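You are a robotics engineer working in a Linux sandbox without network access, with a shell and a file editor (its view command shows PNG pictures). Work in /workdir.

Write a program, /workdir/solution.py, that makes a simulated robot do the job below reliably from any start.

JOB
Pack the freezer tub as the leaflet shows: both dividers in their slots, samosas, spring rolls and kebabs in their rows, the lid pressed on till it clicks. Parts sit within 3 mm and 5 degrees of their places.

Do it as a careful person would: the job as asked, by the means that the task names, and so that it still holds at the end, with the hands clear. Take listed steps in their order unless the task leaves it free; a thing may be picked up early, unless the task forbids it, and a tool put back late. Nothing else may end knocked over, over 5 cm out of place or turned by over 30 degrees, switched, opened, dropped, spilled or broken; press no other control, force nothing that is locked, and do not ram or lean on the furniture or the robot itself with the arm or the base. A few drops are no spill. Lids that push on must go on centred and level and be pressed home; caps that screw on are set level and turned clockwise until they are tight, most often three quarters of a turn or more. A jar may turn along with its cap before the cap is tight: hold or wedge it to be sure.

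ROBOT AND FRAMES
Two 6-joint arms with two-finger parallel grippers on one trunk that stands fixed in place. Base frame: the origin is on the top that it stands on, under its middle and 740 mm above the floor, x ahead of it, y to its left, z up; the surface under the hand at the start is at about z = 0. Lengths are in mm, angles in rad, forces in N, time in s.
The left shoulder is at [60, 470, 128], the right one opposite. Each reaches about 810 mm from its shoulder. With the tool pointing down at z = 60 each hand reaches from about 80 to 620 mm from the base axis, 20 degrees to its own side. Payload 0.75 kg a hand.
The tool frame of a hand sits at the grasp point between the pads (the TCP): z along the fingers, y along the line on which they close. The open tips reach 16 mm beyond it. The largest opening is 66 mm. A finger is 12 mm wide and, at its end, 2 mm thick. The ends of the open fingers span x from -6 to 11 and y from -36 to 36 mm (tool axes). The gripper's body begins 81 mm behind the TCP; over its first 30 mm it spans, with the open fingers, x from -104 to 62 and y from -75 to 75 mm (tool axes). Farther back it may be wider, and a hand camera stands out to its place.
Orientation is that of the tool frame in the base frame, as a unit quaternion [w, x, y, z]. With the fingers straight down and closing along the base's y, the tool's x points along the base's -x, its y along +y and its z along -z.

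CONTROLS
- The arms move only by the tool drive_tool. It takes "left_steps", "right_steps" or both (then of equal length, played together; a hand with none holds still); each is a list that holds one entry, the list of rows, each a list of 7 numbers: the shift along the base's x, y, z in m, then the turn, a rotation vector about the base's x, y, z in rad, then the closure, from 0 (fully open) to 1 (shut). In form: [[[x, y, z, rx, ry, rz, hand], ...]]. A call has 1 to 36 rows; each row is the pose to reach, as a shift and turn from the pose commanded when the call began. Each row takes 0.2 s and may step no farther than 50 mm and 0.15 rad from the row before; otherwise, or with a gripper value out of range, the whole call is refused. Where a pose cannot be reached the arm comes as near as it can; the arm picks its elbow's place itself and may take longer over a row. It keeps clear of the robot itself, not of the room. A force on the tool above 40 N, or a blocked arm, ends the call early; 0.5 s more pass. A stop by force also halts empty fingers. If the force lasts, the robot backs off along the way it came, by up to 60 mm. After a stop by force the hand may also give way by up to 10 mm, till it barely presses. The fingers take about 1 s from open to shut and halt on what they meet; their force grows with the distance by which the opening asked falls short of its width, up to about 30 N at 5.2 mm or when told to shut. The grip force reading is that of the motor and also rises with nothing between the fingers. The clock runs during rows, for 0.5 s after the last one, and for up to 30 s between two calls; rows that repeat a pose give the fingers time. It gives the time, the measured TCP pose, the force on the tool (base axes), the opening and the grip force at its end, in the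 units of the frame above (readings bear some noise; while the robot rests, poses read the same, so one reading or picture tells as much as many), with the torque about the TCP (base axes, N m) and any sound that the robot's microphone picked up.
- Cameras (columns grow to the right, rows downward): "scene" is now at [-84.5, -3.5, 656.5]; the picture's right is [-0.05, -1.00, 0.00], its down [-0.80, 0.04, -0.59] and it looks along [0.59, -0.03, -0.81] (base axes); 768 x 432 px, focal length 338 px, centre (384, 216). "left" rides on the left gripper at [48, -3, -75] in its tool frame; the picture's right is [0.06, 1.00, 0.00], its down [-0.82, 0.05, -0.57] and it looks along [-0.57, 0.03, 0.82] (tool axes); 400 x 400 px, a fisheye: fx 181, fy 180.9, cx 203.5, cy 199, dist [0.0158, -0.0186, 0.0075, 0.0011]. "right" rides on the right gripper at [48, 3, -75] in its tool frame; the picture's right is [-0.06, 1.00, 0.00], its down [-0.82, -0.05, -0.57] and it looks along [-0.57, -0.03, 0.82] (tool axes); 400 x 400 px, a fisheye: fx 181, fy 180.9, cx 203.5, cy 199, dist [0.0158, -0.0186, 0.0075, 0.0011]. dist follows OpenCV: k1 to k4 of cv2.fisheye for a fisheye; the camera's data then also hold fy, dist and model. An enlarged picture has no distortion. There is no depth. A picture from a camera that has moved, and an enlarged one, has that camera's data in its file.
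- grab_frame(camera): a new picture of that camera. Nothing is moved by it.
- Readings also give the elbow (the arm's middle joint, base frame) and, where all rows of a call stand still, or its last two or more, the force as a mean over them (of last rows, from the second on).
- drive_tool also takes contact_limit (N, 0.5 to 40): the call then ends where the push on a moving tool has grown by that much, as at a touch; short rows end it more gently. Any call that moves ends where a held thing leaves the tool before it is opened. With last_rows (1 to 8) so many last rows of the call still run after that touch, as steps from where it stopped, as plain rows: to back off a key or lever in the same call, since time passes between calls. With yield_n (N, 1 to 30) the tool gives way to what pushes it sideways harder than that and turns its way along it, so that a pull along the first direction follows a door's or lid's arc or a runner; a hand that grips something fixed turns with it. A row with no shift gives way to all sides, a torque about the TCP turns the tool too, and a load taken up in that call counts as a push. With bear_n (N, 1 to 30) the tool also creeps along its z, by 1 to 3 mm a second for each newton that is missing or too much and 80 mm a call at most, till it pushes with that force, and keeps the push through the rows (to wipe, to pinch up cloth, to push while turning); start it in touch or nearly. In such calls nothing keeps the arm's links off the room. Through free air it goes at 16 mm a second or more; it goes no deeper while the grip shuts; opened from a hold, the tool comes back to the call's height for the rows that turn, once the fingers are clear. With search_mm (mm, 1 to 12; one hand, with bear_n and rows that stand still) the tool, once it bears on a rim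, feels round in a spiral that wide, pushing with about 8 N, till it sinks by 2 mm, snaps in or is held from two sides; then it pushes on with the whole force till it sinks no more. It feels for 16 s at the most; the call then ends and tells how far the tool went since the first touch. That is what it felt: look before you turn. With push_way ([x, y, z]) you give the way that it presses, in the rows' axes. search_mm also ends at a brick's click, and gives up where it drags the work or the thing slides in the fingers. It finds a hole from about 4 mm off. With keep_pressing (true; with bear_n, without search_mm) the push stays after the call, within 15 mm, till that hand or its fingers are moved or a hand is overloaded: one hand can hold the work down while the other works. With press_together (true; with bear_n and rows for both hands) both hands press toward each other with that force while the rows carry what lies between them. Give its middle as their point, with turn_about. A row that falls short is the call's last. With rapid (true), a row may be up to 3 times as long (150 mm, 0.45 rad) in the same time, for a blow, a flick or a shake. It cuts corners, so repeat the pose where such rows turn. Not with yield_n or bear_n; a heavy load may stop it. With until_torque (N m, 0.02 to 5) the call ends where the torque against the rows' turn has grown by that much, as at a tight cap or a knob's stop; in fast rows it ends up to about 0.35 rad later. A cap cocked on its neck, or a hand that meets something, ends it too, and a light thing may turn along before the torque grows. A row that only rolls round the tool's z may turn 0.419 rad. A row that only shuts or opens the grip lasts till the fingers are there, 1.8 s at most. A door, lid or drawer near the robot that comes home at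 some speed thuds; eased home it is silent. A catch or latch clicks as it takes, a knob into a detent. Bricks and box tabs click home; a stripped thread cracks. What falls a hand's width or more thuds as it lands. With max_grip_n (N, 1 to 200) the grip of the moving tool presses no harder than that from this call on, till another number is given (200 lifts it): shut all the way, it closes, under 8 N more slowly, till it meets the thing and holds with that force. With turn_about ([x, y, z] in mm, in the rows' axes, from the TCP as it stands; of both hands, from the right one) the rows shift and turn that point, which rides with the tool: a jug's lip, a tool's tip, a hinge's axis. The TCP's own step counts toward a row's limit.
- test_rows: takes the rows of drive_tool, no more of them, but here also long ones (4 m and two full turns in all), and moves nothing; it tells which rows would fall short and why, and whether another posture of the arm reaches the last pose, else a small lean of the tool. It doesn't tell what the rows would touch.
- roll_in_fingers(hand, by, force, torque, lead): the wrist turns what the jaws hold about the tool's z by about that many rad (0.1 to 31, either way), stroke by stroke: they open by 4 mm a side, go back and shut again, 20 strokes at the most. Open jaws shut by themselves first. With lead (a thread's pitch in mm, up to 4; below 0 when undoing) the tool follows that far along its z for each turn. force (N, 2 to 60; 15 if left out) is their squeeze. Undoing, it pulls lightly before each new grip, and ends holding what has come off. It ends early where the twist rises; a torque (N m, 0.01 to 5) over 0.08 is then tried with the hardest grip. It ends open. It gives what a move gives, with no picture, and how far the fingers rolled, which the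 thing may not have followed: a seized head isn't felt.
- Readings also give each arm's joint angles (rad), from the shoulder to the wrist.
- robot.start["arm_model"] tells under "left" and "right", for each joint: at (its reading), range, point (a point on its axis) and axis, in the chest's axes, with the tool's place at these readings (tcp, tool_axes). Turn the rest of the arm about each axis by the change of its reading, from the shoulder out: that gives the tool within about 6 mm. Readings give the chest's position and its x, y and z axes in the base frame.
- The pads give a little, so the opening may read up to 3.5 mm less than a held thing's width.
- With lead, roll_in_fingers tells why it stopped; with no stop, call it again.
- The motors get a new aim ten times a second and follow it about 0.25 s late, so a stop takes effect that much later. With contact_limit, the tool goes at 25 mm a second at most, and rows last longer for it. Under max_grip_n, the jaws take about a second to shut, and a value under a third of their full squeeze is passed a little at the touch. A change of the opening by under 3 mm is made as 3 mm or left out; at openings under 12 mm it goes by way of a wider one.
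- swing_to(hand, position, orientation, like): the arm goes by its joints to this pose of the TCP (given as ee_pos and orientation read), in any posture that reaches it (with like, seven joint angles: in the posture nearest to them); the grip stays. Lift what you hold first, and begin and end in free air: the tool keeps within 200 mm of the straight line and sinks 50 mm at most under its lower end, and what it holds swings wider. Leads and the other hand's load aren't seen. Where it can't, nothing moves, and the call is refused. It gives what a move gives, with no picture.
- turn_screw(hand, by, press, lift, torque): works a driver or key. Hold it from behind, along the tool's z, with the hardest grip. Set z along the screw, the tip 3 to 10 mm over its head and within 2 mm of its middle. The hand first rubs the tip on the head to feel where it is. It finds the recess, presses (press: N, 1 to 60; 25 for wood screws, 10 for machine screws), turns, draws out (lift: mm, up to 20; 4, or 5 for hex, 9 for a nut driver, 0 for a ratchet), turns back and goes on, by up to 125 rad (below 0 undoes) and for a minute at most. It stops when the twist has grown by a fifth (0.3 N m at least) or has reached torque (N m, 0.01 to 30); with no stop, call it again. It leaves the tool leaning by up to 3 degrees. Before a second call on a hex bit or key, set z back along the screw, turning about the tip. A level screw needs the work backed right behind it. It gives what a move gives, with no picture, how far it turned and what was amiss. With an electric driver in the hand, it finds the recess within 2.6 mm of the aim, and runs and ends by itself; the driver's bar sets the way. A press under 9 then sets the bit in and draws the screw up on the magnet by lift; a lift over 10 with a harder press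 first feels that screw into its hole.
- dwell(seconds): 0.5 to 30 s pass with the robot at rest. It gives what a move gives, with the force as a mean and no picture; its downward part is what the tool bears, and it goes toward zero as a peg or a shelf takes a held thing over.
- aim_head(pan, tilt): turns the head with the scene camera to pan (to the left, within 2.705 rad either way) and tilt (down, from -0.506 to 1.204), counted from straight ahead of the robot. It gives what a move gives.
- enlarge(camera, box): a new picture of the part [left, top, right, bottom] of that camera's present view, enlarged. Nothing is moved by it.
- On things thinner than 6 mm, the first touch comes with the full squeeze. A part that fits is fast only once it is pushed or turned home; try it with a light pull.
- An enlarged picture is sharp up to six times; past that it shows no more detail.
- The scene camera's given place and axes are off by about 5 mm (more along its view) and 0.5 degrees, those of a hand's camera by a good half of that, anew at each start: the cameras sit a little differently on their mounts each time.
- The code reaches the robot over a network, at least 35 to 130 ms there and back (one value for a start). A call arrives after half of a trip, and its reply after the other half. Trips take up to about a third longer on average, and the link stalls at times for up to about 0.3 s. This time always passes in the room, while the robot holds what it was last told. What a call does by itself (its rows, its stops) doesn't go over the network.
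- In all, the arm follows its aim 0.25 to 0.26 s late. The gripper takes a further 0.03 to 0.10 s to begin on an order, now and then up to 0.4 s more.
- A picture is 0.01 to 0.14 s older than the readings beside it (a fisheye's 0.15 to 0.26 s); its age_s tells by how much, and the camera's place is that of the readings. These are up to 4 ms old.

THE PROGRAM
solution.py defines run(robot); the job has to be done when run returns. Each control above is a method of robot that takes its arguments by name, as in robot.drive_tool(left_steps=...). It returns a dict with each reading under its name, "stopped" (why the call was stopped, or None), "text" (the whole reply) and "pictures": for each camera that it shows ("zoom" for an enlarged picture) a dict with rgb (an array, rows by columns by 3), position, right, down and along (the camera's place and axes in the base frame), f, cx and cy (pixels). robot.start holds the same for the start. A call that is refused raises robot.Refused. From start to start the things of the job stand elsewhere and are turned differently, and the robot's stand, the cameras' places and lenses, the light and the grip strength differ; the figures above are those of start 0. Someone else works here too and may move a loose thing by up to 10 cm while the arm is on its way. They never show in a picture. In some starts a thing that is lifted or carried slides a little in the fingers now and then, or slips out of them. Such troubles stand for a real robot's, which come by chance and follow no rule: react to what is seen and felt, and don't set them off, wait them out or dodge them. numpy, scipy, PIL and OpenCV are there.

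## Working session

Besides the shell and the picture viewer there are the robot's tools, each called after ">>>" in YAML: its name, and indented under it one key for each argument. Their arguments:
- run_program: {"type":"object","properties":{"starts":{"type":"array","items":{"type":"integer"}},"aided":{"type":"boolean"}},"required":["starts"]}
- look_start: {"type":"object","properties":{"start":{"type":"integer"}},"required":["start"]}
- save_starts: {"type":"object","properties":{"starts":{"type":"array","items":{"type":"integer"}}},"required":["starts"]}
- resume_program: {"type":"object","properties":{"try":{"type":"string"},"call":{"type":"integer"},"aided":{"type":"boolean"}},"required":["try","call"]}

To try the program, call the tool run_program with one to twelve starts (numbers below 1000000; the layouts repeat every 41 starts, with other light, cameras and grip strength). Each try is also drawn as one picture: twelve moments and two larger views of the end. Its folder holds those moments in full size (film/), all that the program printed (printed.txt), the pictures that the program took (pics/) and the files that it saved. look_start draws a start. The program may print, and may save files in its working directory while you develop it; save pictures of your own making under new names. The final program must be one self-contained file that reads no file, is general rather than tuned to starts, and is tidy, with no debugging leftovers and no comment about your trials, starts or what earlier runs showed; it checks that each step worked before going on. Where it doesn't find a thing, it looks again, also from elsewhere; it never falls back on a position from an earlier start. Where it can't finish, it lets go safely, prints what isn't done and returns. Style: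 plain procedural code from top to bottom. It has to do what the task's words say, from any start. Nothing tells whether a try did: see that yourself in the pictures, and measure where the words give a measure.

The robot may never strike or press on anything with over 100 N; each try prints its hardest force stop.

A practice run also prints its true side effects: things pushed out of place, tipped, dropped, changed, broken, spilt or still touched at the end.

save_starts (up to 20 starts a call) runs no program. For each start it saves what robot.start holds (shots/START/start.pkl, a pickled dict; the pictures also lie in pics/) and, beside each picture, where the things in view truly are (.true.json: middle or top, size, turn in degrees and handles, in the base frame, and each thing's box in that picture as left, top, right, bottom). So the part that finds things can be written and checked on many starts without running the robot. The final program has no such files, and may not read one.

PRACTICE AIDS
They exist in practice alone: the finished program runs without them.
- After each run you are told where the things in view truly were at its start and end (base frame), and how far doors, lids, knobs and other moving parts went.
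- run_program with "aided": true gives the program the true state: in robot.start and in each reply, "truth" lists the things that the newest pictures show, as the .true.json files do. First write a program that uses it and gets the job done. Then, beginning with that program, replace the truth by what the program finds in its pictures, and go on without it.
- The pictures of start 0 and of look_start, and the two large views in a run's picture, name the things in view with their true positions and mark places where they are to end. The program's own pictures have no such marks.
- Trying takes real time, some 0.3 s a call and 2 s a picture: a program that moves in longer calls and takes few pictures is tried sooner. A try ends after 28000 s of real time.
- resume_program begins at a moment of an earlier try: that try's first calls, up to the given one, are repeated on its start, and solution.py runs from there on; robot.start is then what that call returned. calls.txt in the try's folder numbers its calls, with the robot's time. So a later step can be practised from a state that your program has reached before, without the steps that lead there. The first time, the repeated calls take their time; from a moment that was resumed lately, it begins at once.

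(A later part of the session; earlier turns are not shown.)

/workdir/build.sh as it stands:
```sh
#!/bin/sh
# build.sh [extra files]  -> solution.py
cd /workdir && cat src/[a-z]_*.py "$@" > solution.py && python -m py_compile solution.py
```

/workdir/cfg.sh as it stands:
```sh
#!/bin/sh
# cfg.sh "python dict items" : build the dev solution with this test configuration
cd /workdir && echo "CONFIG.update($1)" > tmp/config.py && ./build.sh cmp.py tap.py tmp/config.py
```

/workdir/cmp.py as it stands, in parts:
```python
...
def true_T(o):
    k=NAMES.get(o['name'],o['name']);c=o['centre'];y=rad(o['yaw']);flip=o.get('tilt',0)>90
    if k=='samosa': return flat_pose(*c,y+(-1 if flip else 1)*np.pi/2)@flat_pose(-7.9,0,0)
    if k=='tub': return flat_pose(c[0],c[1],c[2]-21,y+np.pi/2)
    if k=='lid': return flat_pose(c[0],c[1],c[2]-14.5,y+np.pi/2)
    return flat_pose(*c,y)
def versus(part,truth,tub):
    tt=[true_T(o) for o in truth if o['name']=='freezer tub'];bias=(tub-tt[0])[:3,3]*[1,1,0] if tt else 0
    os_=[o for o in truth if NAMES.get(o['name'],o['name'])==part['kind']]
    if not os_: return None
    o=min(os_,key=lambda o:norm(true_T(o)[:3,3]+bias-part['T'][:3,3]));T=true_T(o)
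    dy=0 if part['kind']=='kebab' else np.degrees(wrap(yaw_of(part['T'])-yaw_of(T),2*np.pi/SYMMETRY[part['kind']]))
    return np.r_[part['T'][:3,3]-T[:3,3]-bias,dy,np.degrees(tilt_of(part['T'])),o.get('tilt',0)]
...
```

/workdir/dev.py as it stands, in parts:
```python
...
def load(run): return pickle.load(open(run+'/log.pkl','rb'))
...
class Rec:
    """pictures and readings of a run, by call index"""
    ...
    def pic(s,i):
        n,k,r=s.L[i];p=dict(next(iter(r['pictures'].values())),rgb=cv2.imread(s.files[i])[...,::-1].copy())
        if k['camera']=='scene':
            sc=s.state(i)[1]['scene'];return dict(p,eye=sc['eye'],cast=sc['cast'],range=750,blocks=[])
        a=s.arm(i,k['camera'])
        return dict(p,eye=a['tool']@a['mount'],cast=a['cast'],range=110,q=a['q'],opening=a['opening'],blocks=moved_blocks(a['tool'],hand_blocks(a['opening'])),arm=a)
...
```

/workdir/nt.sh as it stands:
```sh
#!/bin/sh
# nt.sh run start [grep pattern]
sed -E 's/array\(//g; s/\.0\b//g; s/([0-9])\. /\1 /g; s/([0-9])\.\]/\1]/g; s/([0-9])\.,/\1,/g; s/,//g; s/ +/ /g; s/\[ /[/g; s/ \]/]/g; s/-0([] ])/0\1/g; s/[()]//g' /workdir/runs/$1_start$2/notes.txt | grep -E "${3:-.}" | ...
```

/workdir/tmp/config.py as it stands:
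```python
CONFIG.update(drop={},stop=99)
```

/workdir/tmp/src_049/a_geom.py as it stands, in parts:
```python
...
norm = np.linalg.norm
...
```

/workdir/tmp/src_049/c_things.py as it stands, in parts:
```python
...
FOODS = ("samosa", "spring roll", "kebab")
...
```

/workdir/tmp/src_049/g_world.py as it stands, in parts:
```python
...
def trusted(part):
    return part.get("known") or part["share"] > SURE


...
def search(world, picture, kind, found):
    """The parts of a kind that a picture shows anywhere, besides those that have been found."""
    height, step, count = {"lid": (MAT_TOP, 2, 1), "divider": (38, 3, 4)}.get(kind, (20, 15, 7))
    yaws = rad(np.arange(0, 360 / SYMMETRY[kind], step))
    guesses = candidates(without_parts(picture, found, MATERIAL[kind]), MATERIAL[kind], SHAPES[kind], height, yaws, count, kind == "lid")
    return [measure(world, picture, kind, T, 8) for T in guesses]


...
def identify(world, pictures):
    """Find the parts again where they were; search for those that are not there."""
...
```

View /workdir/tmp/a.png

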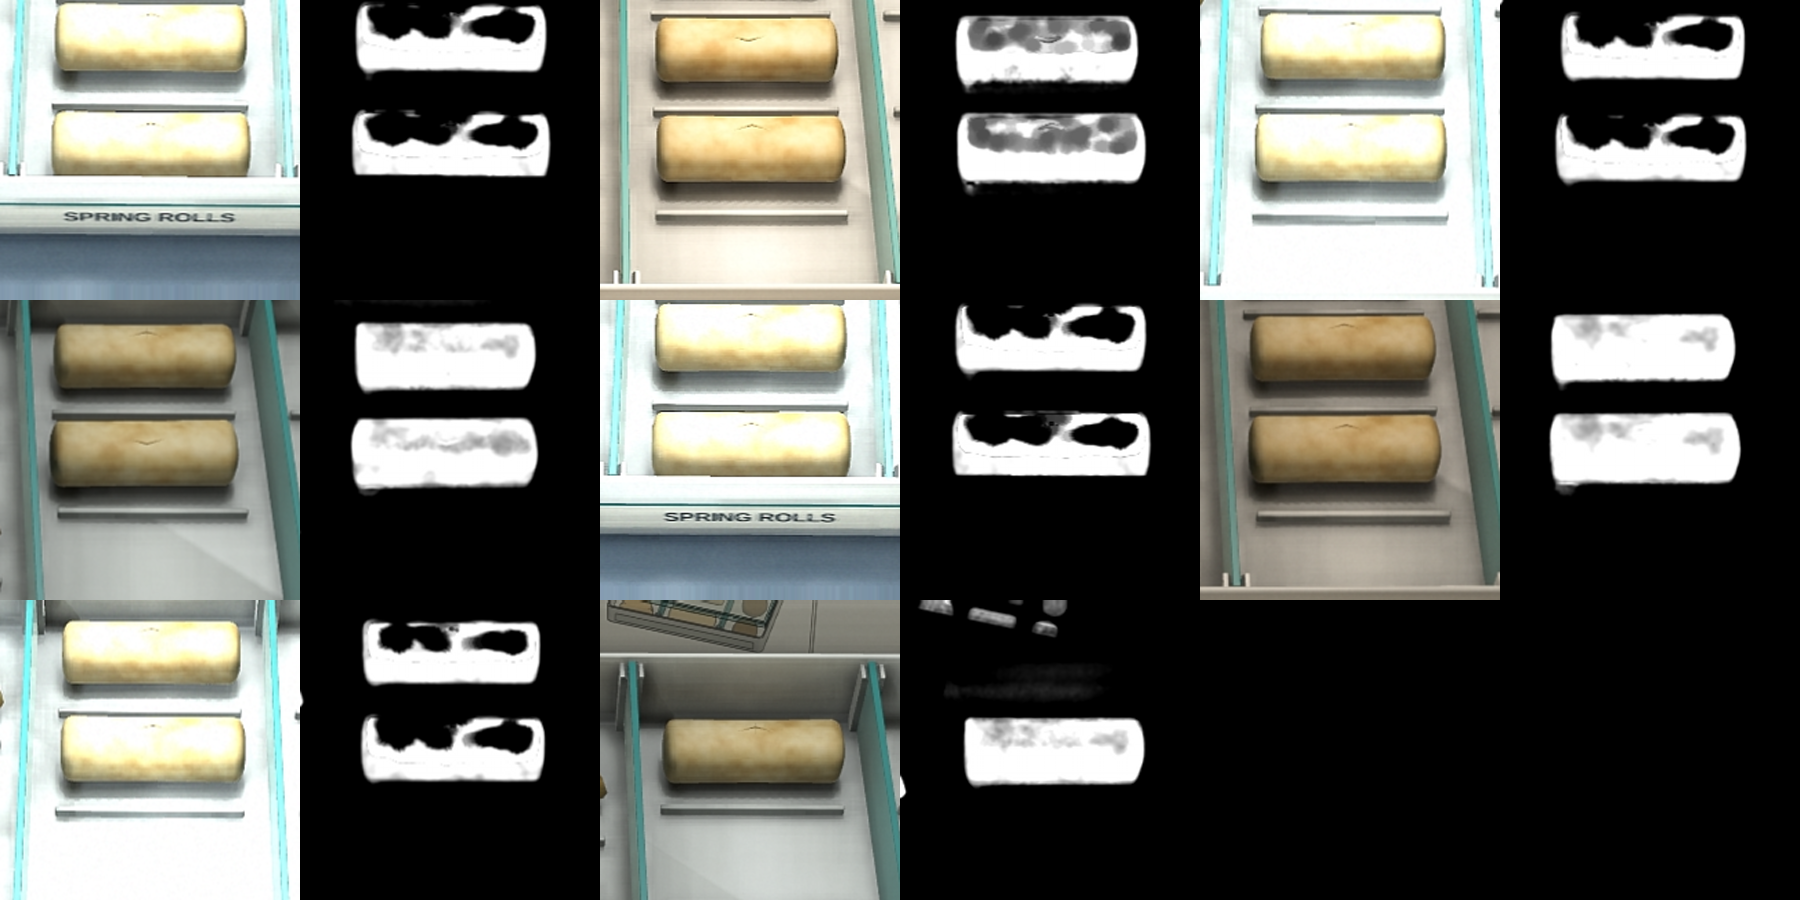

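```bash
cd /workdir && cat > t86.py <<'EOF'
exec(open('/workdir/dev.py').read())
import os
from multiprocessing import Pool
def note(*a): pass
def one(r):
    try: R=Rec(r)
    except Exception: return []
    out=[]
    for f in (R.states[:1]+R.states[-3:-2]):
        i=int(f[-8:-4]);arms,world=pickle.load(open(f,'rb'))
        idx=[k for k in sorted(R.files) if i-3<k<=i and R.L[k][1]['camera']=='scene']
        if len(idx)<3: continue
        truth=[o for k in idx for o in R.L[k][2].get('truth',[])]
        tt=[true_T(o) for o in truth if o['name']=='freezer tub']
        if not tt: continue
        world['parts']=[p for p in world['parts'] if p['kind'] not in FOODS]
        identify(world,[R.pic(k) for k in idx])
        F=[p for p in world['parts'] if p['kind'] in FOODS]
        e=[norm(versus(p,truth,world['tub'])[:2]) for p in F]
        out.append((r,i,len(F),sum(bool(trusted(p)) for p in F),max(e),min(p['share'] for p in F if p['kind']=='kebab')))
    return out
if __name__=='__main__':
    O=sum(Pool(2).map(one,[r for r in sorted(glob.glob('runs/04[3-9]_start*')) if os.path.exists(r+'/log.pkl')]),[])
    print(len(O),'states; all 11 found:',sum(o[2]==11 for o in O),'all trusted:',sum(o[3]==11 for o in O),'worst error',np.percentile([o[4] for o in O],[50,90,100]),'kebab share',np.percentile([o[5] for o in O],[0,10,50]))
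    for o in O:
        if o[3]<11 or o[4]>6: print(' ',o[:4],round(o[4],1),round(o[5],2))
EOF
SRC=/workdir/tmp/src_049 timeout 280 python t86.py; timeout 280 python t86.py
```

```text
72 states; all 11 found: 71 all trusted: 69 worst error [3.24 5.09 7.81] kebab share [0.72 0.73 0.83]
  ('runs/043_start346', 74, 11, 10) 5.0 0.93
  ('runs/044_start370', 78, 10, 10) 4.7 0.77
  ('runs/044_start370', 607, 11, 10) 3.0 0.72
  ('runs/044_start423', 74, 11, 11) 7.8 0.82
  ('runs/047_start21', 74, 11, 11) 6.0 0.83
  ('runs/049_start61', 74, 11, 11) 6.0 0.97
72 states; all 11 found: 71 all trusted: 69 worst error [3.24 5.09 7.81] kebab share [0.71 0.77 0.95]
  ('runs/043_start346', 74, 11, 10) 5.0 0.97
  ('runs/044_start370', 78, 10, 10) 4.7 0.95
  ('runs/044_start370', 607, 11, 10) 2.6 0.95
  ('runs/044_start423', 74, 11, 11) 7.8 0.97
  ('runs/047_start21', 74, 11, 11) 6.0 0.77
  ('runs/049_start61', 74, 11, 11) 6.0 1.0
```

```bash
cd /workdir && ./cfg.sh "drop={},stop=99"
```

```text
(no output)
```

>>> run_program:
  starts: [68,67,378,343,111]
  aided: true

```text
start 68: the program ran to its end; ended at 1287 s after 767 calls; force stops 0; side effects: none; picture: runs/050_start68/film.png
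truly, at the start (base frame, mm): freezer tub middle [402.0, -108.0, 33.0], turned -90.0 degrees; teal divider middle [245.0, -108.0, 38.0], turned -90.0 degrees; teal divider middle [205.0, -108.0, 38.0], turned -90.0 degrees; samosa middle [191.0, 135.0, 23.0], turned 162.0 degrees; samosa middle [371.0, 256.0, 23.0], turned 113.0 degrees; samosa middle [385.0, 171.0, 23.0], turned -166.0 degrees; spring roll middle [466.0, 312.0, 24.0], turned -119.0 degrees; spring roll middle [545.0, 198.0, 19.0], turned -170.0 degrees; spring roll middle [300.0, 160.0, 24.0], turned -78.0 degrees; spring roll middle [137.0, -44.0, 12.0], turned -55.0 degrees; kebab middle [485.0, 89.0, 21.0], turned -130.0 degrees; kebab middle [415.0, 93.0, 21.0], turned 61.0 degrees; kebab middle [298.0, 78.0, 21.0], turned -173.0 degrees; kebab middle [201.0, 313.0, 21.0], turned -17.0 degrees; clear lid middle [350.0, -400.0, 27.0], turned 0.0 degrees; yellow napkin middle [386.0, -694.0, 18.0], its own corners [[355.0, -717.0, 1.0], [272.0, -658.0, 13.0], [461.0, -722.0, 18.0], [483.0, -760.0, 1.0]], 20% lying open
truly, at the end (base frame, mm): freezer tub middle [404.0, -107.0, 33.0], turned -90.0 degrees; teal divider middle [404.0, -163.0, 34.0], turned -180.0 degrees; teal divider middle [403.0, -58.0, 34.0], turned 180.0 degrees; samosa middle [474.0, -22.0, 27.0], turned 150.0 degrees; samosa middle [328.0, -9.0, 27.0], turned 30.0 degrees; samosa middle [400.0, -22.0, 27.0], turned 150.0 degrees; spring roll middle [376.0, -109.0, 28.0], turned 90.0 degrees; spring roll middle [322.0, -111.0, 30.0], turned 90.0 degrees; spring roll middle [431.0, -111.0, 28.0], turned -90.0 degrees; spring roll middle [484.0, -111.0, 28.0], turned 90.0 degrees; kebab middle [377.0, -201.0, 25.0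], turned -131.0 degrees; kebab middle [432.0, -201.0, 25.0], turned 91.0 degrees; kebab middle [484.0, -201.0, 25.0], turned 6.0 degrees; kebab middle [324.0, -201.0, 25.0], turned 62.0 degrees; clear lid middle [404.0, -107.0, 61.0], turned 90.0 degrees; yellow napkin middle [386.0, -694.0, 18.0], its own corners [[355.0, -717.0, 1.0], [272.0, -658.0, 13.0], [461.0, -722.0, 18.0], [483.0, -760.0, 1.0]], 20% lying open
tries 11321121331221 worst (1.9, 2) (0.0, 13)
The tub is packed and closed.
calls 768 pics 219 cpu 67

start 67: the program ran to its end; ended at 1252 s after 752 calls; force stops 0; side effects: none; picture: runs/050_start67/film.png
truly, at the start (base frame, mm): freezer tub middle [402.0, -108.0, 33.0], turned -90.0 degrees; teal divider middle [245.0, -108.0, 38.0], turned -90.0 degrees; teal divider middle [205.0, -108.0, 38.0], turned -90.0 degrees; samosa middle [157.0, 245.0, 11.0], turned -126.0 degrees; samosa middle [350.0, 175.0, 23.0], turned 91.0 degrees; samosa middle [504.0, 251.0, 23.0], turned 159.0 degrees; spring roll middle [425.0, 253.0, 24.0], turned -67.0 degrees; spring roll middle [365.0, 280.0, 24.0], turned -94.0 degrees; spring roll middle [250.0, 326.0, 24.0], turned 18.0 degrees; spring roll middle [107.0, 86.0, 12.0], turned 111.0 degrees; kebab middle [471.0, 76.0, 21.0], turned 8.0 degrees; kebab middle [346.0, 82.0, 21.0], turned -5.0 degrees; kebab middle [258.0, 191.0, 21.0], turned 150.0 degrees; kebab middle [135.0, -48.0, 9.0], turned -141.0 degrees; clear lid middle [350.0, -400.0, 27.0], turned 0.0 degrees; yellow napkin middle [386.0, -694.0, 18.0], its own corners [[355.0, -717.0, 1.0], [272.0, -658.0, 13.0], [461.0, -722.0, 18.0], [483.0, -760.0, 1.0]], 20% lying open
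truly, at the end (base frame, mm): freezer tub middle [402.0, -108.0, 33.0], turned -90.0 degrees; teal divider middle [402.0, -164.0, 34.0], turned 180.0 degrees; teal divider middle [402.0, -59.0, 34.0], turned 180.0 degrees; samosa middle [326.0, -24.0, 27.0], turned 151.0 degrees; samosa middle [470.0, -10.0, 27.0], turned 28.0 degrees; samosa middle [397.0, -24.0, 27.0], turned 150.0 degrees; spring roll middle [376.0, -111.0, 28.0], turned -90.0 degrees; spring roll middle [321.0, -111.0, 28.0], turned -90.0 degrees; spring roll middle [428.0, -113.0, 28.0], turned 90.0 degrees; spring roll middle [482.0, -111.0, 28.0], turned -90.0 degrees; kebab middle [321.0, -202.0, 25.0], turned -68.0 degrees; kebab middle [428.0, -203.0, 25.0], turned 26.0 degrees; kebab middle [375.0, -204.0, 25.0], turned 136.0 degrees; kebab middle [482.0, -203.0, 25.0], turned -142.0 degrees; clear lid middle [402.0, -108.0, 61.0], turned 90.0 degrees; yellow napkin middle [386.0, -694.0, 18.0], its own corners [[355.0, -717.0, 1.0], [272.0, -658.0, 13.0], [461.0, -722.0, 18.0], [483.0, -760.0, 1.0]], 20% lying open
tries 11711121121221 worst (1.8, 6) (2.0, 2)
The tub is packed and closed.
calls 753 pics 214 cpu 58

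start 378: the program ran to its end; ended at 1260 s after 725 calls; force stops 0; side effects: none; picture: runs/050_start378/film.png
truly, at the start (base frame, mm): freezer tub middle [402.0, -108.0, 33.0], turned -90.0 degrees; teal divider middle [245.0, -108.0, 38.0], turned -90.0 degrees; teal divider middle [205.0, -108.0, 38.0], turned -90.0 degrees; samosa middle [147.0, 339.0, 11.0], turned 10.0 degrees; samosa middle [369.0, 168.0, 23.0], turned -122.0 degrees; samosa middle [504.0, 174.0, 23.0], turned 28.0 degrees; spring roll middle [455.0, 264.0, 24.0], turned -6.0 degrees; spring roll middle [365.0, 280.0, 24.0], turned -94.0 degrees; spring roll middle [295.0, 280.0, 24.0], turned -88.0 degrees; spring roll middle [231.0, 154.0, 24.0], turned -18.0 degrees; kebab middle [465.0, 87.0, 21.0], turned -90.0 degrees; kebab middle [365.0, 69.0, 21.0], turned 128.0 degrees; kebab middle [270.0, 75.0, 21.0], turned -156.0 degrees; kebab middle [150.0, 115.0, 9.0], turned 65.0 degrees; clear lid middle [308.0, -435.0, 27.0], turned 109.0 degrees; yellow napkin middle [386.0, -694.0, 18.0], its own corners [[355.0, -717.0, 1.0], [272.0, -658.0, 13.0], [461.0, -722.0, 18.0], [483.0, -760.0, 1.0]], 20% lying open
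truly, at the end (base frame, mm): freezer tub middle [402.0, -108.0, 33.0], turned -90.0 degrees; teal divider middle [402.0, -164.0, 34.0], turned 180.0 degrees; teal divider middle [402.0, -58.0, 34.0], turned 180.0 degrees; samosa middle [327.0, -23.0, 27.0], turned 150.0 degrees; samosa middle [471.0, -25.0, 27.0], turned 151.0 degrees; samosa middle [399.0, -10.0, 27.0], turned 30.0 degrees; spring roll middle [374.0, -110.0, 28.0], turned -91.0 degrees; spring roll middle [429.0, -112.0, 28.0], turned 90.0 degrees; spring roll middle [321.0, -112.0, 28.0], turned -90.0 degrees; spring roll middle [482.0, -112.0, 28.0], turned -91.0 degrees; kebab middle [321.0, -202.0, 25.0], turned 177.0 degrees; kebab middle [376.0, -203.0, 25.0], turned 143.0 degrees; kebab middle [482.0, -203.0, 25.0], turned 144.0 degrees; kebab middle [429.0, -202.0, 25.0], turned 65.0 degrees; clear lid middle [402.0, -108.0, 61.0], turned -90.0 degrees; yellow napkin middle [386.0, -694.0, 18.0], its own corners [[355.0, -717.0, 1.0], [272.0, -658.0, 13.0], [461.0, -722.0, 18.0], [483.0, -760.0, 1.0]], 20% lying open
tries 11212122311131 worst (1.8, 7) (1.0, 7)
The tub is packed and closed.
calls 726 pics 206 cpu 75

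start 343: the program ran to its end; ended at 1192 s after 694 calls; force stops 0; side effects: none; picture: runs/050_start343/film.png
truly, at the start (base frame, mm): freezer tub middle [402.0, -8.0, 33.0], turned -90.0 degrees; teal divider middle [245.0, -8.0, 38.0], turned -90.0 degrees; teal divider middle [205.0, -8.0, 38.0], turned -90.0 degrees; samosa middle [123.0, 46.0, 11.0], turned 156.0 degrees; samosa middle [359.0, 353.0, 23.0], turned 91.0 degrees; samosa middle [436.0, 394.0, 23.0], turned 95.0 degrees; spring roll middle [538.0, 376.0, 19.0], turned 38.0 degrees; spring roll middle [536.0, 292.0, 20.0], turned -176.0 degrees; spring roll middle [302.0, 470.0, 12.0], turned -6.0 degrees; spring roll middle [206.0, 336.0, 24.0], turned -108.0 degrees; kebab middle [502.0, 182.0, 21.0], turned -2.0 degrees; kebab middle [381.0, 169.0, 21.0], turned 46.0 degrees; kebab middle [163.0, 215.0, 15.0], turned 130.0 degrees; kebab middle [281.0, 330.0, 21.0], turned 50.0 degrees; clear lid middle [350.0, -300.0, 27.0], turned 0.0 degrees; white divider holder middle [225.0, -8.0, 22.0], turned -90.0 degrees
truly, at the end (base frame, mm): freezer tub middle [405.0, -7.0, 33.0], turned -90.0 degrees; teal divider middle [405.0, -62.0, 34.0], turned -180.0 degrees; teal divider middle [405.0, 42.0, 34.0], turned 0.0 degrees; samosa middle [471.0, 77.0, 27.0], turned 149.0 degrees; samosa middle [400.0, 92.0, 27.0], turned 30.0 degrees; samosa middle [329.0, 92.0, 27.0], turned 30.0 degrees; spring roll middle [324.0, -11.0, 28.0], turned -90.0 degrees; spring roll middle [379.0, -11.0, 28.0], turned 90.0 degrees; spring roll middle [485.0, -12.0, 28.0], turned -90.0 degrees; spring roll middle [433.0, -11.0, 28.0], turned 90.0 degrees; kebab middle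 [431.0, -102.0, 25.0], turned -2.0 degrees; kebab middle [378.0, -102.0, 25.0], turned 1.0 degrees; kebab middle [324.0, -101.0, 25.0], turned -150.0 degrees; kebab middle [485.0, -102.0, 25.0], turned 125.0 degrees; clear lid middle [405.0, -7.0, 61.0], turned 90.0 degrees; yellow napkin middle [387.0, -593.0, 18.0], its own corners [[355.0, -617.0, 1.0], [272.0, -558.0, 13.0], [461.0, -621.0, 18.0], [484.0, -659.0, 1.0]], 20% lying open
tries 11211213221121 worst (2.2, 2) (1.0, 2)
The tub is packed and closed.
calls 695 pics 194 cpu 50

start 111: the program ran to its end; ended at 1092 s after 634 calls; force stops 0; side effects: none; picture: runs/050_start111/film.png
truly, at the start (base frame, mm): freezer tub middle [402.0, -108.0, 33.0], turned -90.0 degrees; teal divider middle [245.0, -108.0, 38.0], turned -90.0 degrees; teal divider middle [205.0, -108.0, 38.0], turned -90.0 degrees; samosa middle [113.0, -40.0, 11.0], turned -110.0 degrees; samosa middle [353.0, 173.0, 23.0], turned -102.0 degrees; samosa middle [538.0, 189.0, 13.0], turned -169.0 degrees; spring roll middle [370.0, 291.0, 24.0], turned 98.0 degrees; spring roll middle [507.0, 284.0, 24.0], turned 142.0 degrees; spring roll middle [129.0, 121.0, 12.0], turned 94.0 degrees; spring roll middle [130.0, 256.0, 12.0], turned -29.0 degrees; kebab middle [486.0, 81.0, 21.0], turned 113.0 degrees; kebab middle [392.0, 76.0, 21.0], turned -165.0 degrees; kebab middle [268.0, 109.0, 21.0], turned -89.0 degrees; kebab middle [187.0, 64.0, 21.0], turned 99.0 degrees; clear lid middle [350.0, -400.0, 27.0], turned 0.0 degrees; yellow napkin middle [386.0, -694.0, 18.0], its own corners [[355.0, -717.0, 1.0], [272.0, -658.0, 13.0], [461.0, -722.0, 18.0], [483.0, -760.0, 1.0]], 20% lying open
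truly, at the end (base frame, mm): freezer tub middle [402.0, -108.0, 33.0], turned -90.0 degrees; teal divider middle [403.0, -164.0, 34.0], turned -180.0 degrees; teal divider middle [402.0, -59.0, 34.0], turned -180.0 degrees; samosa middle [399.0, -25.0, 27.0], turned 153.0 degrees; samosa middle [483.0, -17.0, 27.0], turned -90.0 degrees; samosa middle [327.0, -24.0, 27.0], turned 150.0 degrees; spring roll middle [375.0, -110.0, 28.0], turned 90.0 degrees; spring roll middle [430.0, -111.0, 28.0], turned 90.0 degrees; spring roll middle [484.0, -110.0, 28.0], turned -90.0 degrees; spring roll middle [321.0, -110.0, 28.0], turned 90.0 degrees; kebab middle [322.0, -202.0, 25.0], turned 69.0 degrees; kebab middle [377.0, -202.0, 25.0], turned -154.0 degrees; kebab middle [429.0, -203.0, 25.0], turned -74.0 degrees; kebab middle [482.0, -202.0, 25.0], turned 99.0 degrees; clear lid middle [402.0, -108.0, 61.0], turned 90.0 degrees; yellow napkin middle [386.0, -694.0, 18.0], its own corners [[355.0, -717.0, 1.0], [272.0, -658.0, 13.0], [461.0, -722.0, 18.0], [483.0, -760.0, 1.0]], 20% lying open
tries 11212121111221 worst (2.2, 11) (3.0, 3)
The tub is packed and closed.
calls 635 pics 182 cpu 56
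```

```bash
cd /workdir; ./nt.sh 050 68 "" 230 | awk '/MOVE 8/{f=1} f' | head -75; cat > t87.py <<'EOF'
exec(open('/workdir/dev.py').read())
R=Rec('runs/050_start68')
last=None
for i,l in enumerate(R.L):
    for o in l[2].get('truth',[]) or []:
        if o['name']=='spring roll' and abs(o['centre'][0]-322)<12 and abs(o['centre'][1]+110)<15:
            k=(tuple(o['centre']),o['yaw'],o.get('tilt'))
            if k!=last: print(i,k,o.get('size'))
            last=k
EOF
python t87.py
```

```text
 433 MOVE 8 spring roll left from [546 203.5 20.3] cost 2.95 drop 2 lean [16 5] w 27 aside
 436 seen 0.03 [4.6 -2.7 -0.2 0.3 -0.6 -2.2]
 451 inspect 0.94 resting [582.2 154.6 14] [-78.9 0] [[579 149 14] 101 82]
 454 MOVE 8 spring roll left from [585 154.6 11.4] cost 9.38 drop 2.5 lean [25.2 25.2] w 27
 457 seen 0.57 [-7.3 -1 1.2 0 0 0.6]
 462 again 0.55 [-0.1 0 -0.5 0 0 -0.7]
 466 approach [0.1 -0.9 1.4 -0.2 -0.1 0.1]
 467 gripped 21.2 of 26.54 2.3
 471 held 1 [-1.7 0.2 1.3 0 -3.2 -0.5] 21
 471 tub 0.96 [-1.6 -0.9 -1.2 -0.5 0 0]
 474 release [-0.2 0 -0.8 0 0.1 0.1] tilt 2.52 [-1.5 3 -0.8]
 483 = 8 true [-1 -1.5 2.5 0] 90 scene [-0.4 -2.4 -0.4 -0.3] 0.97
 483 MOVE 8 spring roll right from [322.5 -108 27.1] cost 1.77 drop 1 lean [8 8] w 27
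 486 seen 0.57 [-2.9 1.7 2.3 0 0 0.3]
 489 again 0.57 [-0.6 -0.8 0.8 0.1 0 0.1]
 493 approach [-0.3 -0.6 -0.2 -0.1 0 0.2]
 494 gripped 22 of 26.54 2.1
 498 held 0.88 [0.1 0 -0.3 -0.1 1 0.3] 21.2
 498 tub 0.71 [0.1 0.2 -0.6 -0.2 0 0.2]
 500 release [0.1 -0.2 -0.7 -0.1 0.1 -0.2] tilt 1.21 [-0.8 -0.8 -0.3]
 509 = 8 true [-1 -0.5 2.5 0] 90 scene [-0.1 -1.4 -0.4 0.7] 0.94
 509 MOVE 9 kebab right from [298.5 83.6 20.7] cost 6.18 drop 8 lean [8 7.9] w 41
 512 seen 1 [1 -0.5 -0.6 0.1 -0.1 0]
 515 again 1 [0.5 0.5 0.4 0 -0.1 0]
 518 approach [0.1 0.3 -0.7 -0.1 0 0]
 519 gripped 39.2 of 40.95 4.1
 523 held 0.98 [-0.3 0.2 -1.1 0.2 0.3 0.3] 39.2
 523 tub 0.78 [-4.8 -0.4 1 0.1 0 0.4]
 529 release [0.4 0.2 -0.2 0.1 -0.1 0] tilt 0.34 [1 0.8 -0.5]
 537 = 9 true [-5 -0.2 0 0] 0 scene [-5.1 0 -0.3 0] 0.98
 537 MOVE 9 kebab right from [479.7 -197.1 24.7] cost 10.27 drop 6 lean [0 0.2] w 41
 540 seen 1 [-1.2 0 1.8 -0.1 -0.2 0]
 543 again 1 [0.4 -0.1 0.6 -0.1 -0.2 0]
 550 approach [0.1 -0.3 -1.3 -0.1 0.1 -0.1]
 551 gripped 38.8 of 40.95 2.8
 556 held 1 [0.3 0.1 -0.7 0 0.1 0.4] 38.8
 556 tub 0.72 [-4.7 0.7 1.7 0.3 0 0.1]
 560 release [0.1 -0.3 -1 -0.2 -0.2 0.1] tilt 0.43 [1.3 2.2 -0.1]
 568 = 9 true [-5 0.8 0 0] 0 scene [-5.2 0.5 -0.3 0] 0.93
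 568 MOVE 9 kebab right from [479.7 -196.5 24.7] cost 10.28 drop 6 lean [8.9 8.8] w 41
 571 seen 1 [-0.6 0.2 1.8 -0.2 0 0]
 574 again 0.83 [-0.2 -0.2 0.2 -0.1 0 0]
 579 approach [0.1 -0.2 0 0.1 -0.1 0]
 580 gripped 38.8 of 40.85 3.7
 584 held 0.98 [0.4 -0.6 -0.2 -0.1 -0.9 0] 38.8
 584 tub 0.97 [-0.7 0 0.7 -0.1 0 -0.1]
 588 release [0.4 -0.1 -0.5 0 -0.2 -0.2] tilt 0.71 [0.7 -0.2 -0.7]
 597 = 9 true [-1 -0.2 0 0] 0 scene [-1 0.2 -0.1 0] 0.98
 597 MOVE 10 kebab right from [416 98.7 20.7] cost 4.3 drop 2.5 lean [32 31.8] w 41
 600 seen 0.85 [1.5 -0.2 0.6 0 -0.4 0]
 603 again 0.82 [-0.3 0 0.1 0 -0.4 0]
 605 approach [-0.1 0.1 0.8 -0.1 0.1 -0.1]
 606 gripped 39.5 of 40.95 3.4
 611 held 0.91 [0.1 0 -0.9 0.1 -0.2 -0.7] 39.5
 611 tub 0.86 [0.3 0.7 1.1 0.1 -0.3 0.2]
 613 release [-0.5 -0.1 -0.8 0 0 0.1] tilt 0.98 [-0.8 -1 -0.9]
 622 = 10 true [1 0.8 0 0] 0 scene [1.1 0.3 -0.3 0] 0.95
 622 MOVE 11 kebab left from [486.6 94.8 20.8] cost 0.65 drop 2 lean [8 7.8] w 41 aside
 625 seen 1 [-0.3 -0.7 0.1 0 -0.2 0]
 628 again 1 [-0.1 0.5 -0.5 0 -0.2 0]
 630 approach [0.3 0 0.9 0 -0.2 0]
 631 gripped 39.5 of 40.95 2.5
 636 held 0.94 [0.4 0 0.2 0.2 0.2 0.2] 39.5
 638 release [0.4 0.2 -0.5 0 0 0] tilt 0.39 [-0.3 2.7 -0.6]
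 647 MOVE 11 kebab right from [134.8 -0.2 9] cost 0 drop 1 lean [0 0] w 41
 650 seen 0.95 [2.4 -0.5 -0.9 0 0 0]
 653 again 0.97 [0.1 0 -0.2 0 0 0]
 657 approach [-0.5 -1.4 1 -0.6 0.1 -0.2]
 658 gripped 39.2 of 40.95 3.9
 663 held 0.94 [-1 -0.1 0.7 0.1 0.2 -0.1] 39.2
 663 tub 0.98 [0.6 0.2 0.8 -0.1 -0.2 0]
 668 release [-0.1 0.2 0.2 -0.1 -0.1 -0.1] tilt 0.86 [0.4 0.9 -1.2]
 676 = 11 true [1 -0.2 0 0] 0 scene [0.2 0.1 -0.2 0] 1
 676 MOVE 12 kebab left from [201.2 318.9 20.9] cost 4.2 drop 2 lean [0 0.1] w 41 aside
 679 seen 1 [2.8 0.1 2.5 0 0 0]
469 ((321.0, -111.0, 73.0), 89.0, 82) [78.0, 27.0, 23.0]
472 ((321.0, -112.0, 30.0), 90.0, 83) [78.0, 27.0, 23.0]
473 ((322.0, -112.0, 30.0), 90.0, 83) [78.0, 27.0, 23.0]
475 ((321.0, -112.0, 30.0), 90.0, 90) [78.0, 27.0, 23.0]
494 ((320.0, -112.0, 30.0), 90.0, 87) [78.0, 27.0, 23.0]
495 ((321.0, -111.0, 73.0), 90.0, 82) [78.0, 27.0, 23.0]
496 ((322.0, -110.0, 74.0), 90.0, 82) [78.0, 27.0, 23.0]
499 ((322.0, -110.0, 30.0), 90.0, 82) [78.0, 27.0, 23.0]
500 ((322.0, -111.0, 30.0), 90.0, 83) [78.0, 27.0, 23.0]
501 ((321.0, -111.0, 30.0), 90.0, 90) [78.0, 27.0, 23.0]
758 ((321.0, -111.0, 29.0), 90.0, 90) [78.0, 27.0, 23.0]
760 ((322.0, -111.0, 30.0), 90.0, 90) [78.0, 27.0, 23.0]
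```

```bash
cd /workdir && cat > t88.py <<'EOF'
import glob,re,pickle,numpy as np,os
W=[];ends=0
for f in sorted(glob.glob('runs/0[2-5]*/notes.txt')):
    if f[5:8]<'027': continue
    kind=None
    for l in open(f):
        m=re.search(r'MOVE \d+ (divider|samosa|spring roll|kebab|lid)',l)
        if m: kind=m.group(1)
        m=re.search(r'(\d+)\s+gripped ([\d.]+) of ([\d.]+)',l)
        if m and kind=='spring roll': W.append((float(m.group(2)),float(m.group(3)),f.split('/')[1],m.group(1)))
w=np.array([x[:2] for x in W]);ok=w[:,1]<28
print(len(w),ok.sum(),'opening pct',np.percentile(w[ok,0],[0,1,2,5,25,50,95,100]),'width',np.percentile(w[:,1],[0,5,50,95,100]))
for x in sorted(W)[:14]: print(x)
n=0
for f in sorted(glob.glob('runs/0[2-5]*/log.pkl')):
    if f[5:8]<'027': continue
    L=pickle.load(open(f,'rb'));n+=1;odd={}
    for i,l in enumerate(L):
        for o in l[2].get('truth',[]) or []:
            if o['name'] in('spring roll','kebab','samosa') and 50<o.get('tilt',0)<130 and o['centre'][2]<45 and l[1].get('camera')=='scene': odd.setdefault(o['name'],[]).append((i,o['tilt'],o['centre'][2]))
    if odd: print(f.split('/')[1],len(L),{k:(v[0],v[-1]) for k,v in odd.items()})
print(n,'runs')
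EOF
python t88.py
```

```text
431 431 opening pct [20.3  21.8  22.   22.55 23.6  24.2  25.2  25.7 ] width [22.6  26.52 26.52 27.04 27.37]
(20.3, 22.6, '029_start53', '695')
(21.2, 26.54, '050_start68', '467')
(21.4, 26.52, '027_start54', '419')
(21.8, 26.52, '027_start56', '477')
(21.8, 26.54, '027_start54', '445')
(21.8, 26.54, '043_start140', '299')
(21.8, 26.54, '043_start376', '470')
(21.8, 26.63, '027_start54', '333')
(22.0, 26.52, '044_start423', '341')
(22.0, 26.52, '049_start69', '590')
(22.0, 26.54, '050_start68', '494')
(22.1, 26.52, '027_start46', '312')
(22.1, 26.52, '043_start376', '355')
(22.2, 26.54, '049_start70', '465')
028_start42 385 {'samosa': ((238, 68, 26.0), (384, 68, 26.0))}
028_start44 561 {'samosa': ((263, 65, 26.0), (560, 79, 26.0))}
028_start45 453 {'spring roll': ((436, 90, 30.0), (452, 90, 30.0))}
029_start44 810 {'spring roll': ((624, 57, 36.0), (809, 97, 32.0))}
029_start47 972 {'kebab': ((833, 93, 40.0), (837, 93, 40.0))}
029_start49 489 {'samosa': ((243, 79, 26.0), (488, 52, 26.0))}
030_start44 948 {'spring roll': ((597, 58, 30.0), (915, 58, 30.0))}
030_start45 1723 {'samosa': ((583, 79, 30.0), (587, 79, 30.0))}
030_start46 1200 {'samosa': ((339, 122, 38.0), (343, 122, 38.0)), 'kebab': ((1006, 52, 39.0), (1033, 52, 39.0))}
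030_start49 758 {'samosa': ((285, 77, 31.0), (541, 108, 26.0))}
043_start346 874 {'samosa': ((275, 79, 14.0), (279, 79, 14.0))}
050_start68 768 {'spring roll': ((450, 82, 14.0), (767, 90, 30.0))}
92 runs
```

```bash
cd /workdir && cat src/h_plan.py
```

```text
# ---------------------------------------------------------------- choosing a grasp
# A grasp is a dict: the tool's pose in the part's frame, the width between the pads and a cost.
# A move is a dict: an arm, a part, a grasp, the part's pose at both ends and the height it is let go from.

def both_ways(*angles):
    return sorted({sign * angle for angle in angles for sign in (1, -1)})


def food_grasp(kind, yaw, sideways, forward, bite, cost, along=0):
    """The tips reach past the food's widest part by the bite. Where the hand would lean too far, the food is laid down tilted."""
    R = about_z(rad(yaw)) @ spin([rad(sideways), 0, 0]) @ pointing_down(0, (0, rad(forward)))
    points = (SURFACES[kind] - [along, 0, 0]) @ R
    points = points[np.abs(points[:, 0]) < 5]
    touches = np.array([points[side * points[:, 1] > (side * points[:, 1]).max() - 0.3].mean(0) for side in (1, -1)])
    tips = np.array([0, touches[:, 1].mean(), touches[:, 2].max() + bite])
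    tilt = max(0, tilt_of(R) - rad(38))
    tilted = spin(unit(np.cross(UP, R[:, 2])) * (tilt + rad(10) * (tilt > 0)))
    return {"tool": pose(R, R @ (tips - [TIP_MIDDLE, 0, TIP]) + [along, 0, 0]), "width": np.ptp(points[:, 1]), "cost": cost + 3 * tilt,
            "laid": pose(tilted, UP * (SHAPES[kind][:, 2].min() - (SHAPES[kind] @ tilted[2]).min()))}


def grasps_of(kind):
    if kind == "divider":
        return [{"tool": pose(R, np.array([0, 0, 4]) - R @ [TIP_MIDDLE, 0, TIP]), "width": 3.0, "cost": 0.3 * abs(lean)}
                for lean in both_ways(0, 8) for R in [pointing_down(0, (0, rad(lean)))]]
    if kind == "lid":
        return [{"tool": pose(R, np.array([0, 0, 16]) - R @ [TIP_MIDDLE, 0, TIP]), "width": 16.0, "cost": 0.06 * abs(lean)}
                for lean in both_ways(0, 8, 16, 24) for R in [about_z(np.pi / 2) @ pointing_down(0, (0, rad(lean)))]]
    return [food_grasp(kind, yaw, sideways, forward, bite, risk + 0.2 * abs(sideways) + 0.06 * abs(forward))
            for yaw, sideways, forward, (bite, risk) in itertools.product(CLOSING[kind], both_ways(0, 4, 8, 14, 20), both_ways(0, 8, 16, 24, 32), BITES)]


def odd_grasps_of(kind):
    """Grasps for a food that lies any way up: by its edges or by its faces; a roll can be held all round."""
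    leans, weight, shifts = (range(-75, 91, 15), 0.05, (0, -16, 16)) if kind == "spring roll" else (both_ways(0, 14, 76, 90), 0.2, (0,))
    return [food_grasp(kind, yaw, sideways, forward, bite, risk + weight * abs(wrap(sideways, 90)) + 0.2 * abs(along), along)
            for yaw, sideways, forward, (bite, risk), along in itertools.product(CLOSING[kind], leans, range(-90, 91, 15), BITES[::2], shifts)]


CLOSING = {"samosa": (90, -90), "spring roll": (0,), "kebab": (0,)}
BITES = ((4, 0), (2.5, 1), (1, 3), (-1, 8))
GRASPS = {kind: sorted(grasps_of(kind), key=lambda grasp: grasp["cost"]) for kind in SHAPES}
ODD_GRASPS = {kind: sorted(odd_grasps_of(kind), key=lambda grasp: grasp["cost"]) for kind in FOODS}
END_GRASP = pose(np.array([[0, 0, -1], [0, 1, 0], [1, 0, 0]]), (90 + TIP, 0, -TIP_MIDDLE))
EDGE_GRASPS = [{"tool": pose(R, np.array([along, 0.5 - 0.31 * abs(sideways), 0]) - R @ [TIP_MIDDLE, 0, TIP]),
                "width": 36.0, "edges": True, "cost": 0.05 * abs(along) + 0.1 * abs(forward) + 0.2 * abs(sideways)}
               for along, yaw, sideways, forward in itertools.product((0, -25, 25, -50, 50), (0, 180), (0, -15, 15), (0, -12, 12, -24, 24))
               for R in [spin([-np.pi / 2, 0, 0]) @ about_z(rad(yaw)) @ pointing_down(0, rad([sideways, forward]))]]
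PICK_PLAY, TIGHT_PLAY, RELEASE_PLAY = 9.0, 6.0, 3.5
MEETING_POINT = (300, 0, 170)


def surroundings(world, T, without):
    """The boxes and points that a hand at T has to clear. Thin walls count as thick on their far side."""
    boxes = near(solids(world, without), T[:3, 3], 170)
    boxes[..., 3] -= 25 * (np.roll(boxes @ T[:, 3], 3, axis=1) > 0)
    cloud = np.vstack([[0, 0, -1000]] + [apply(part["T"], SURFACES[part["kind"]]) for part in world["parts"] if part is not without])
    return boxes, cloud[(norm(cloud - T[:3, 3], axis=1) < 85) | (cloud[:, 2] < -500)]


def clearance(around, tool, opening):
    boxes, cloud = around
    finger = FINGER_EDGES + [0, opening / 2, 0]
    hand = apply(tool, np.vstack([finger, finger * [1, -1, 1], BODY]))
    cloud = apply(inv(tool), cloud)
    cloud[:, 1] = np.abs(cloud[:, 1]) - opening / 2
    return min((boxes[..., :3] @ hand.T + boxes[..., 3:]).max(1).min(), (FINGER[:, :3] @ cloud.T + FINGER[:, 3:]).max(0).min())


def strain(arm, tool):
    """What it costs an arm to work at this pose and to rise from it; infinite where it cannot."""
    if tool[2, 2] > -0.45:
        return np.inf
    q = joints_for(arm, raised(tool, 45))
    if not ((q > JOINT_LOW + 0.15).all() and (q < JOINT_HIGH - 0.15).all() and q[2] > 0.53 and q[4] > 0.4):
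        return np.inf
    rail = apply(raised(forward(arm["name"], q), -45), RAIL)
    to_shoulder = norm((rail - SHOULDER[arm["name"]])[:, :2], axis=1).min()
    return 3 * max(0, 0.85 - q[2]) + 0.5 * max(0, abs(q[5]) - 1.7) + 0.6 * tilt_of(tool) + 0.6 * max(0, 114 - to_shoulder)


def equivalents(kind, T):
    """The poses in which a part looks the same as at T."""
    flips = [np.eye(4)] + [np.diag([1, -1, -1, 1])] * int(kind in FOODS and tilt_of(T) > rad(50))
    return [T @ flip @ flat_pose(0, 0, 0, turn * 2 * np.pi / SYMMETRY[kind]) for flip in flips for turn in range(SYMMETRY[kind])]


def best_stance(arm, around, poses, grasp, play, drops, limit):
    """Of a part's poses and the heights above them, the cheapest for this grasp."""
    best = (limit, None, None)
    for turned in poses:
        effort = strain(arm, turned @ grasp["tool"])
        for drop in drops:
            cost = effort + 0.6 * (drop - drops[0])
            if cost >= best[0]:
                break
            gap = clearance(around, raised(turned @ grasp["tool"], drop), min(FULL_OPENING, grasp["width"] + play))
            cost += 2.5 * max(0, 2 - gap) + 10 * max(0, -1 - gap)
            if cost < best[0]:
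                best = (cost, turned, drop)
    return best


def setbacks(world, arm, part, grasp):
    """What it costs to try again at a spot where a move has failed: the more, the more alike the moves are."""
    return sum(0.5 + (failed["arm"] is arm) * (0.5 + 2 * np.array_equal(failed["grasp"]["tool"], grasp["tool"]))
               for failed in world["failures"] if norm((failed["start"] - part["T"])[:3, 3]) < 12)


def plan_move(world, arms, part, goal, grasps=GRASPS, limit=25):
    """The cheapest way for one of the arms to take a part to the goal, or None."""
    kind, best = part["kind"], None
    play = TIGHT_PLAY if in_tub(world, part) else PICK_PLAY
    at_start, at_goal = surroundings(world, part["T"], part), surroundings(world, goal, part)
    drops = (1, 2.5, 4, 6, 8) if kind in FOODS else (0,)
    arms = [arm for arm in arms if all(norm(T[:2, 3] - SHOULDER[arm["name"]][:2]) < 700 for T in (part["T"], goal))]
    starts, goals = equivalents(kind, part["T"]), np.array(equivalents(kind, goal))
    for grasp, arm in itertools.product(grasps[kind], arms):
        cost = grasp["cost"] + setbacks(world, arm, part, grasp)
        taking, start, _ = best_stance(arm, at_start, starts, grasp, play, (0,), limit - cost)
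        if start is not None:
            leaving, end, drop = best_stance(arm, at_goal, goals @ grasp.get("laid", np.eye(4)), grasp, RELEASE_PLAY, drops, limit - cost - taking)
            if end is not None:
                limit = cost + taking + leaving
                best = {"arm": arm, "part": part, "grasp": grasp, "start": start, "goal": end, "drop": drop,
                        "opening": min(FULL_OPENING, max(14, grasp["width"] + play)), "cost": limit}
    return best


def meeting(arm, held):
    """How an arm holds out a divider that it has by the edges, one end raised toward the other arm: both poses."""
    along, normal = np.sqrt(0.5) * np.array([[0, -SIDE[arm["name"]], 1], [0, -SIDE[arm["name"]], -1]])
    T = pose(np.c_[along, normal, np.cross(along, normal)], MEETING_POINT)
    tools = [T @ np.diag([x, y, x * y, 1]) @ inv(held) for x in (1, -1) for y in (1, -1)]
    return T, min(tools, key=lambda tool: strain(arm, tool) - 5 * tool[:3, 2] @ along)


def plan_pickup(world, arms, part, goal):
    """The cheapest way to take up a fallen divider by its edges, with an arm that can then bring it to the goal; or None."""
    around, best, limit = surroundings(world, part["T"], part), None, 40
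    for arm, helper in (arms, arms[::-1]):
        onward = plan_move(world, [arm], dict(part, T=raised(goal, 50)), goal)
        for grasp in EDGE_GRASPS if onward else []:
            cost = onward["cost"] + grasp["cost"] + setbacks(world, arm, part, grasp) + strain(arm, meeting(arm, inv(grasp["tool"]))[1])
            taking, start, _ = best_stance(arm, around, equivalents("divider", part["T"]), grasp, PICK_PLAY, (0,), limit - cost)
            if start is not None:
                limit = cost + taking
                best = {"arm": arm, "helper": helper, "part": part, "grasp": grasp, "start": start, "goal": goal,
                        "opening": grasp["width"] + PICK_PLAY, "cost": limit}
    return best


def plan_slide(world, arms, part, goal, way):
    """How to slide a samosa to the goal with both fingertips, or None: ahead (way 1) by its base, or back (-1) by its sides."""
    turn = yaw_of(goal) - yaw_of(part["T"])
    start, opening = part["T"] @ flat_pose(0, 0, 0, turn - wrap(turn, 2 * np.pi / 3)), 20.0 if way > 0 else 36.0
    around, moves, base = surroundings(world, start, part), [], SHAPES["samosa"][:, 0].min()
    for arm, sideways, forward in itertools.product(arms, (-8, -4, 0, 4, 8), (0, 8, 16, 24, 30)):
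        R = pointing_down(0, rad([sideways, -forward]))
        fingers = np.vstack([(FINGER_EDGES + [0, opening / 2, -TIP]) * [1, side, 1] for side in (1, -1)]) @ R.T
        height = -3 - fingers[:, 2].min()
        tips = fingers[fingers[:, 2] + height < 3]
        edge = base if way > 0 else -2 * base - np.sqrt(3) * np.abs(tips[:, 1])
        tool = backed(pose(R, (way * np.min(way * (edge - tips[:, 0])), 0, height)), TIP)
        ahead, aside = apply(inv(goal), start[:3, 3])[:2]
        gap = min(clearance(around, T @ tool, opening) for T in (goal @ flat_pose(ahead - 5 * way, aside, 0), goal))
        cost = strain(arm, goal @ tool) + 0.5 * abs(sideways) + 0.05 * forward + 2.5 * max(0, 2 - gap) + 2 * setbacks(world, arm, part, {"tool": tool})
        moves.append({"arm": arm, "part": part, "grasp": {"tool": tool}, "start": start, "goal": goal, "opening": opening, "way": way, "cost": cost})
    return cheapest(move for move in moves if move["cost"] < 18)


def free_spots(world, part, yaw):
    """Level places for a food near the robot, where both arms reach; the handiest first."""
    others = cKDTree(np.vstack([[0, 1000]] + [footprint(other) for other in world["parts"] if other is not part]))
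    boxes = solids(world)
    for x, y in sorted(itertools.product(range(105, 270, 15), range(-140, 141, 20)), key=lambda spot: 0.4 * abs(spot[0] - 130) + abs(spot[1])):
        under = apply(flat_pose(x, y, 0, yaw), 1.2 * SURFACES[part["kind"]][::4])[:, :2]
        heights = ground(boxes, under)
        if np.ptp(heights) < 0.5 and heights.max() < 21 and others.query(under)[0].min() > 12:
            yield flat_pose(x, y, heights.max() - SHAPES[part["kind"]][:, 2].min(), yaw)


def plan_relay(world, arms, part, goal):
    """A move to a free spot from which the food is easy to take to the goal; its cost counts both moves."""
    best = None
    for spot in itertools.islice(free_spots(world, part, yaw_of(goal)), 0, 30, 3):
        resting = dict(part, T=spot)
        second = plan_move(dict(world, parts=[resting if other is part else other for other in world["parts"]]), arms, resting, goal)
        first = second and plan_move(world, arms, part, spot)
        if first and (not best or first["cost"] + second["cost"] < best["cost"]):
            best = dict(first, cost=first["cost"] + second["cost"], onward=second["cost"], drop=first["drop"] + 1, aside=True)
            if best["cost"] < 12:
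                break
    return best


def cheapest(moves):
    return min(filter(None, moves), key=lambda move: move["cost"], default=None)


def plan_rescue(world, arms, part, goal):
    """A move that takes a food, however it lies, to a free spot, where it falls flat."""
    move = cheapest(plan_move(world, arms, part, spot, ODD_GRASPS) for spot in itertools.islice(free_spots(world, part, yaw_of(goal)), 0, 9, 4))
    return move and dict(move, cost=move["cost"] + 6, drop=move["drop"] + 1, aside=True)


def room(around, points):
    """How freely a thing lies: the sum of its distances from what is near."""
    boxes, cloud = around
    to_boxes = (boxes[..., :3] @ points.T + boxes[..., 3:]).max(1).min(1)
    return (to_boxes.clip(None, 10) + 2 * to_boxes.clip(None, 0)).sum() + 0.5 * min(10, cKDTree(cloud).query(points)[0].min())


def plan_rake(world, arms, part):
    """How to sweep a food out of a tight spot with the shut fingertips, or None. They lean, to get down beside a wall."""
    middle, points = part["T"][:3, 3], apply(part["T"], SURFACES[part["kind"]])
    around, moves = surroundings(world, part["T"], part), []
    tried = [failed["sweep"] for failed in world["failures"] if "sweep" in failed and norm(failed["start"][:3, 3] - middle) < 12]
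    for yaw in yaw_of(world["tub"]) + np.arange(16) * np.pi / 8:
        side, way, _ = about_z(yaw).T
        worth = 10 * np.tanh((room(around, points + 12 * way) - room(around, points)) / 12) - sum(8 * max(0, sweep @ way) for sweep in tried)
        strip = (points - middle)[np.abs((points - middle) @ side) < 7]
        for arm, flip, lean, depth in itertools.product(arms, (0, np.pi), rad([0, 12, 24]), (12, 8, 5, 3)):
            height = strip[:, 2].max() - depth
            above = strip[strip[:, 2] > height]
            tip = middle + UP * height + way * ((above @ way - (above[:, 2] - height) * np.tan(lean + FINGER_SLOPE)).min() - 2)
            R = spin(-lean * side) @ pointing_down(yaw + flip)
            tool = pose(R, tip - R @ [TIP_MIDDLE, 0, TIP])
            cost = 20 - 0.5 * worth - 0.25 * depth + strain(arm, tool)
            if cost < 30:
                gap = min(clearance(around, nudged(tool, np.r_[distance * way, 0, 0, 0]), 0) for distance in (0, 8, 16))
                moves.append({"arm": arm, "part": part, "grasp": {"tool": inv(part["T"]) @ tool}, "start": part["T"], "opening": 0,
                              "sweep": way, "cost": cost + 1.5 * max(0, 1 - gap) + 10 * max(0, -1 - gap)})
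    return cheapest(move for move in moves if move["cost"] < 30)
```

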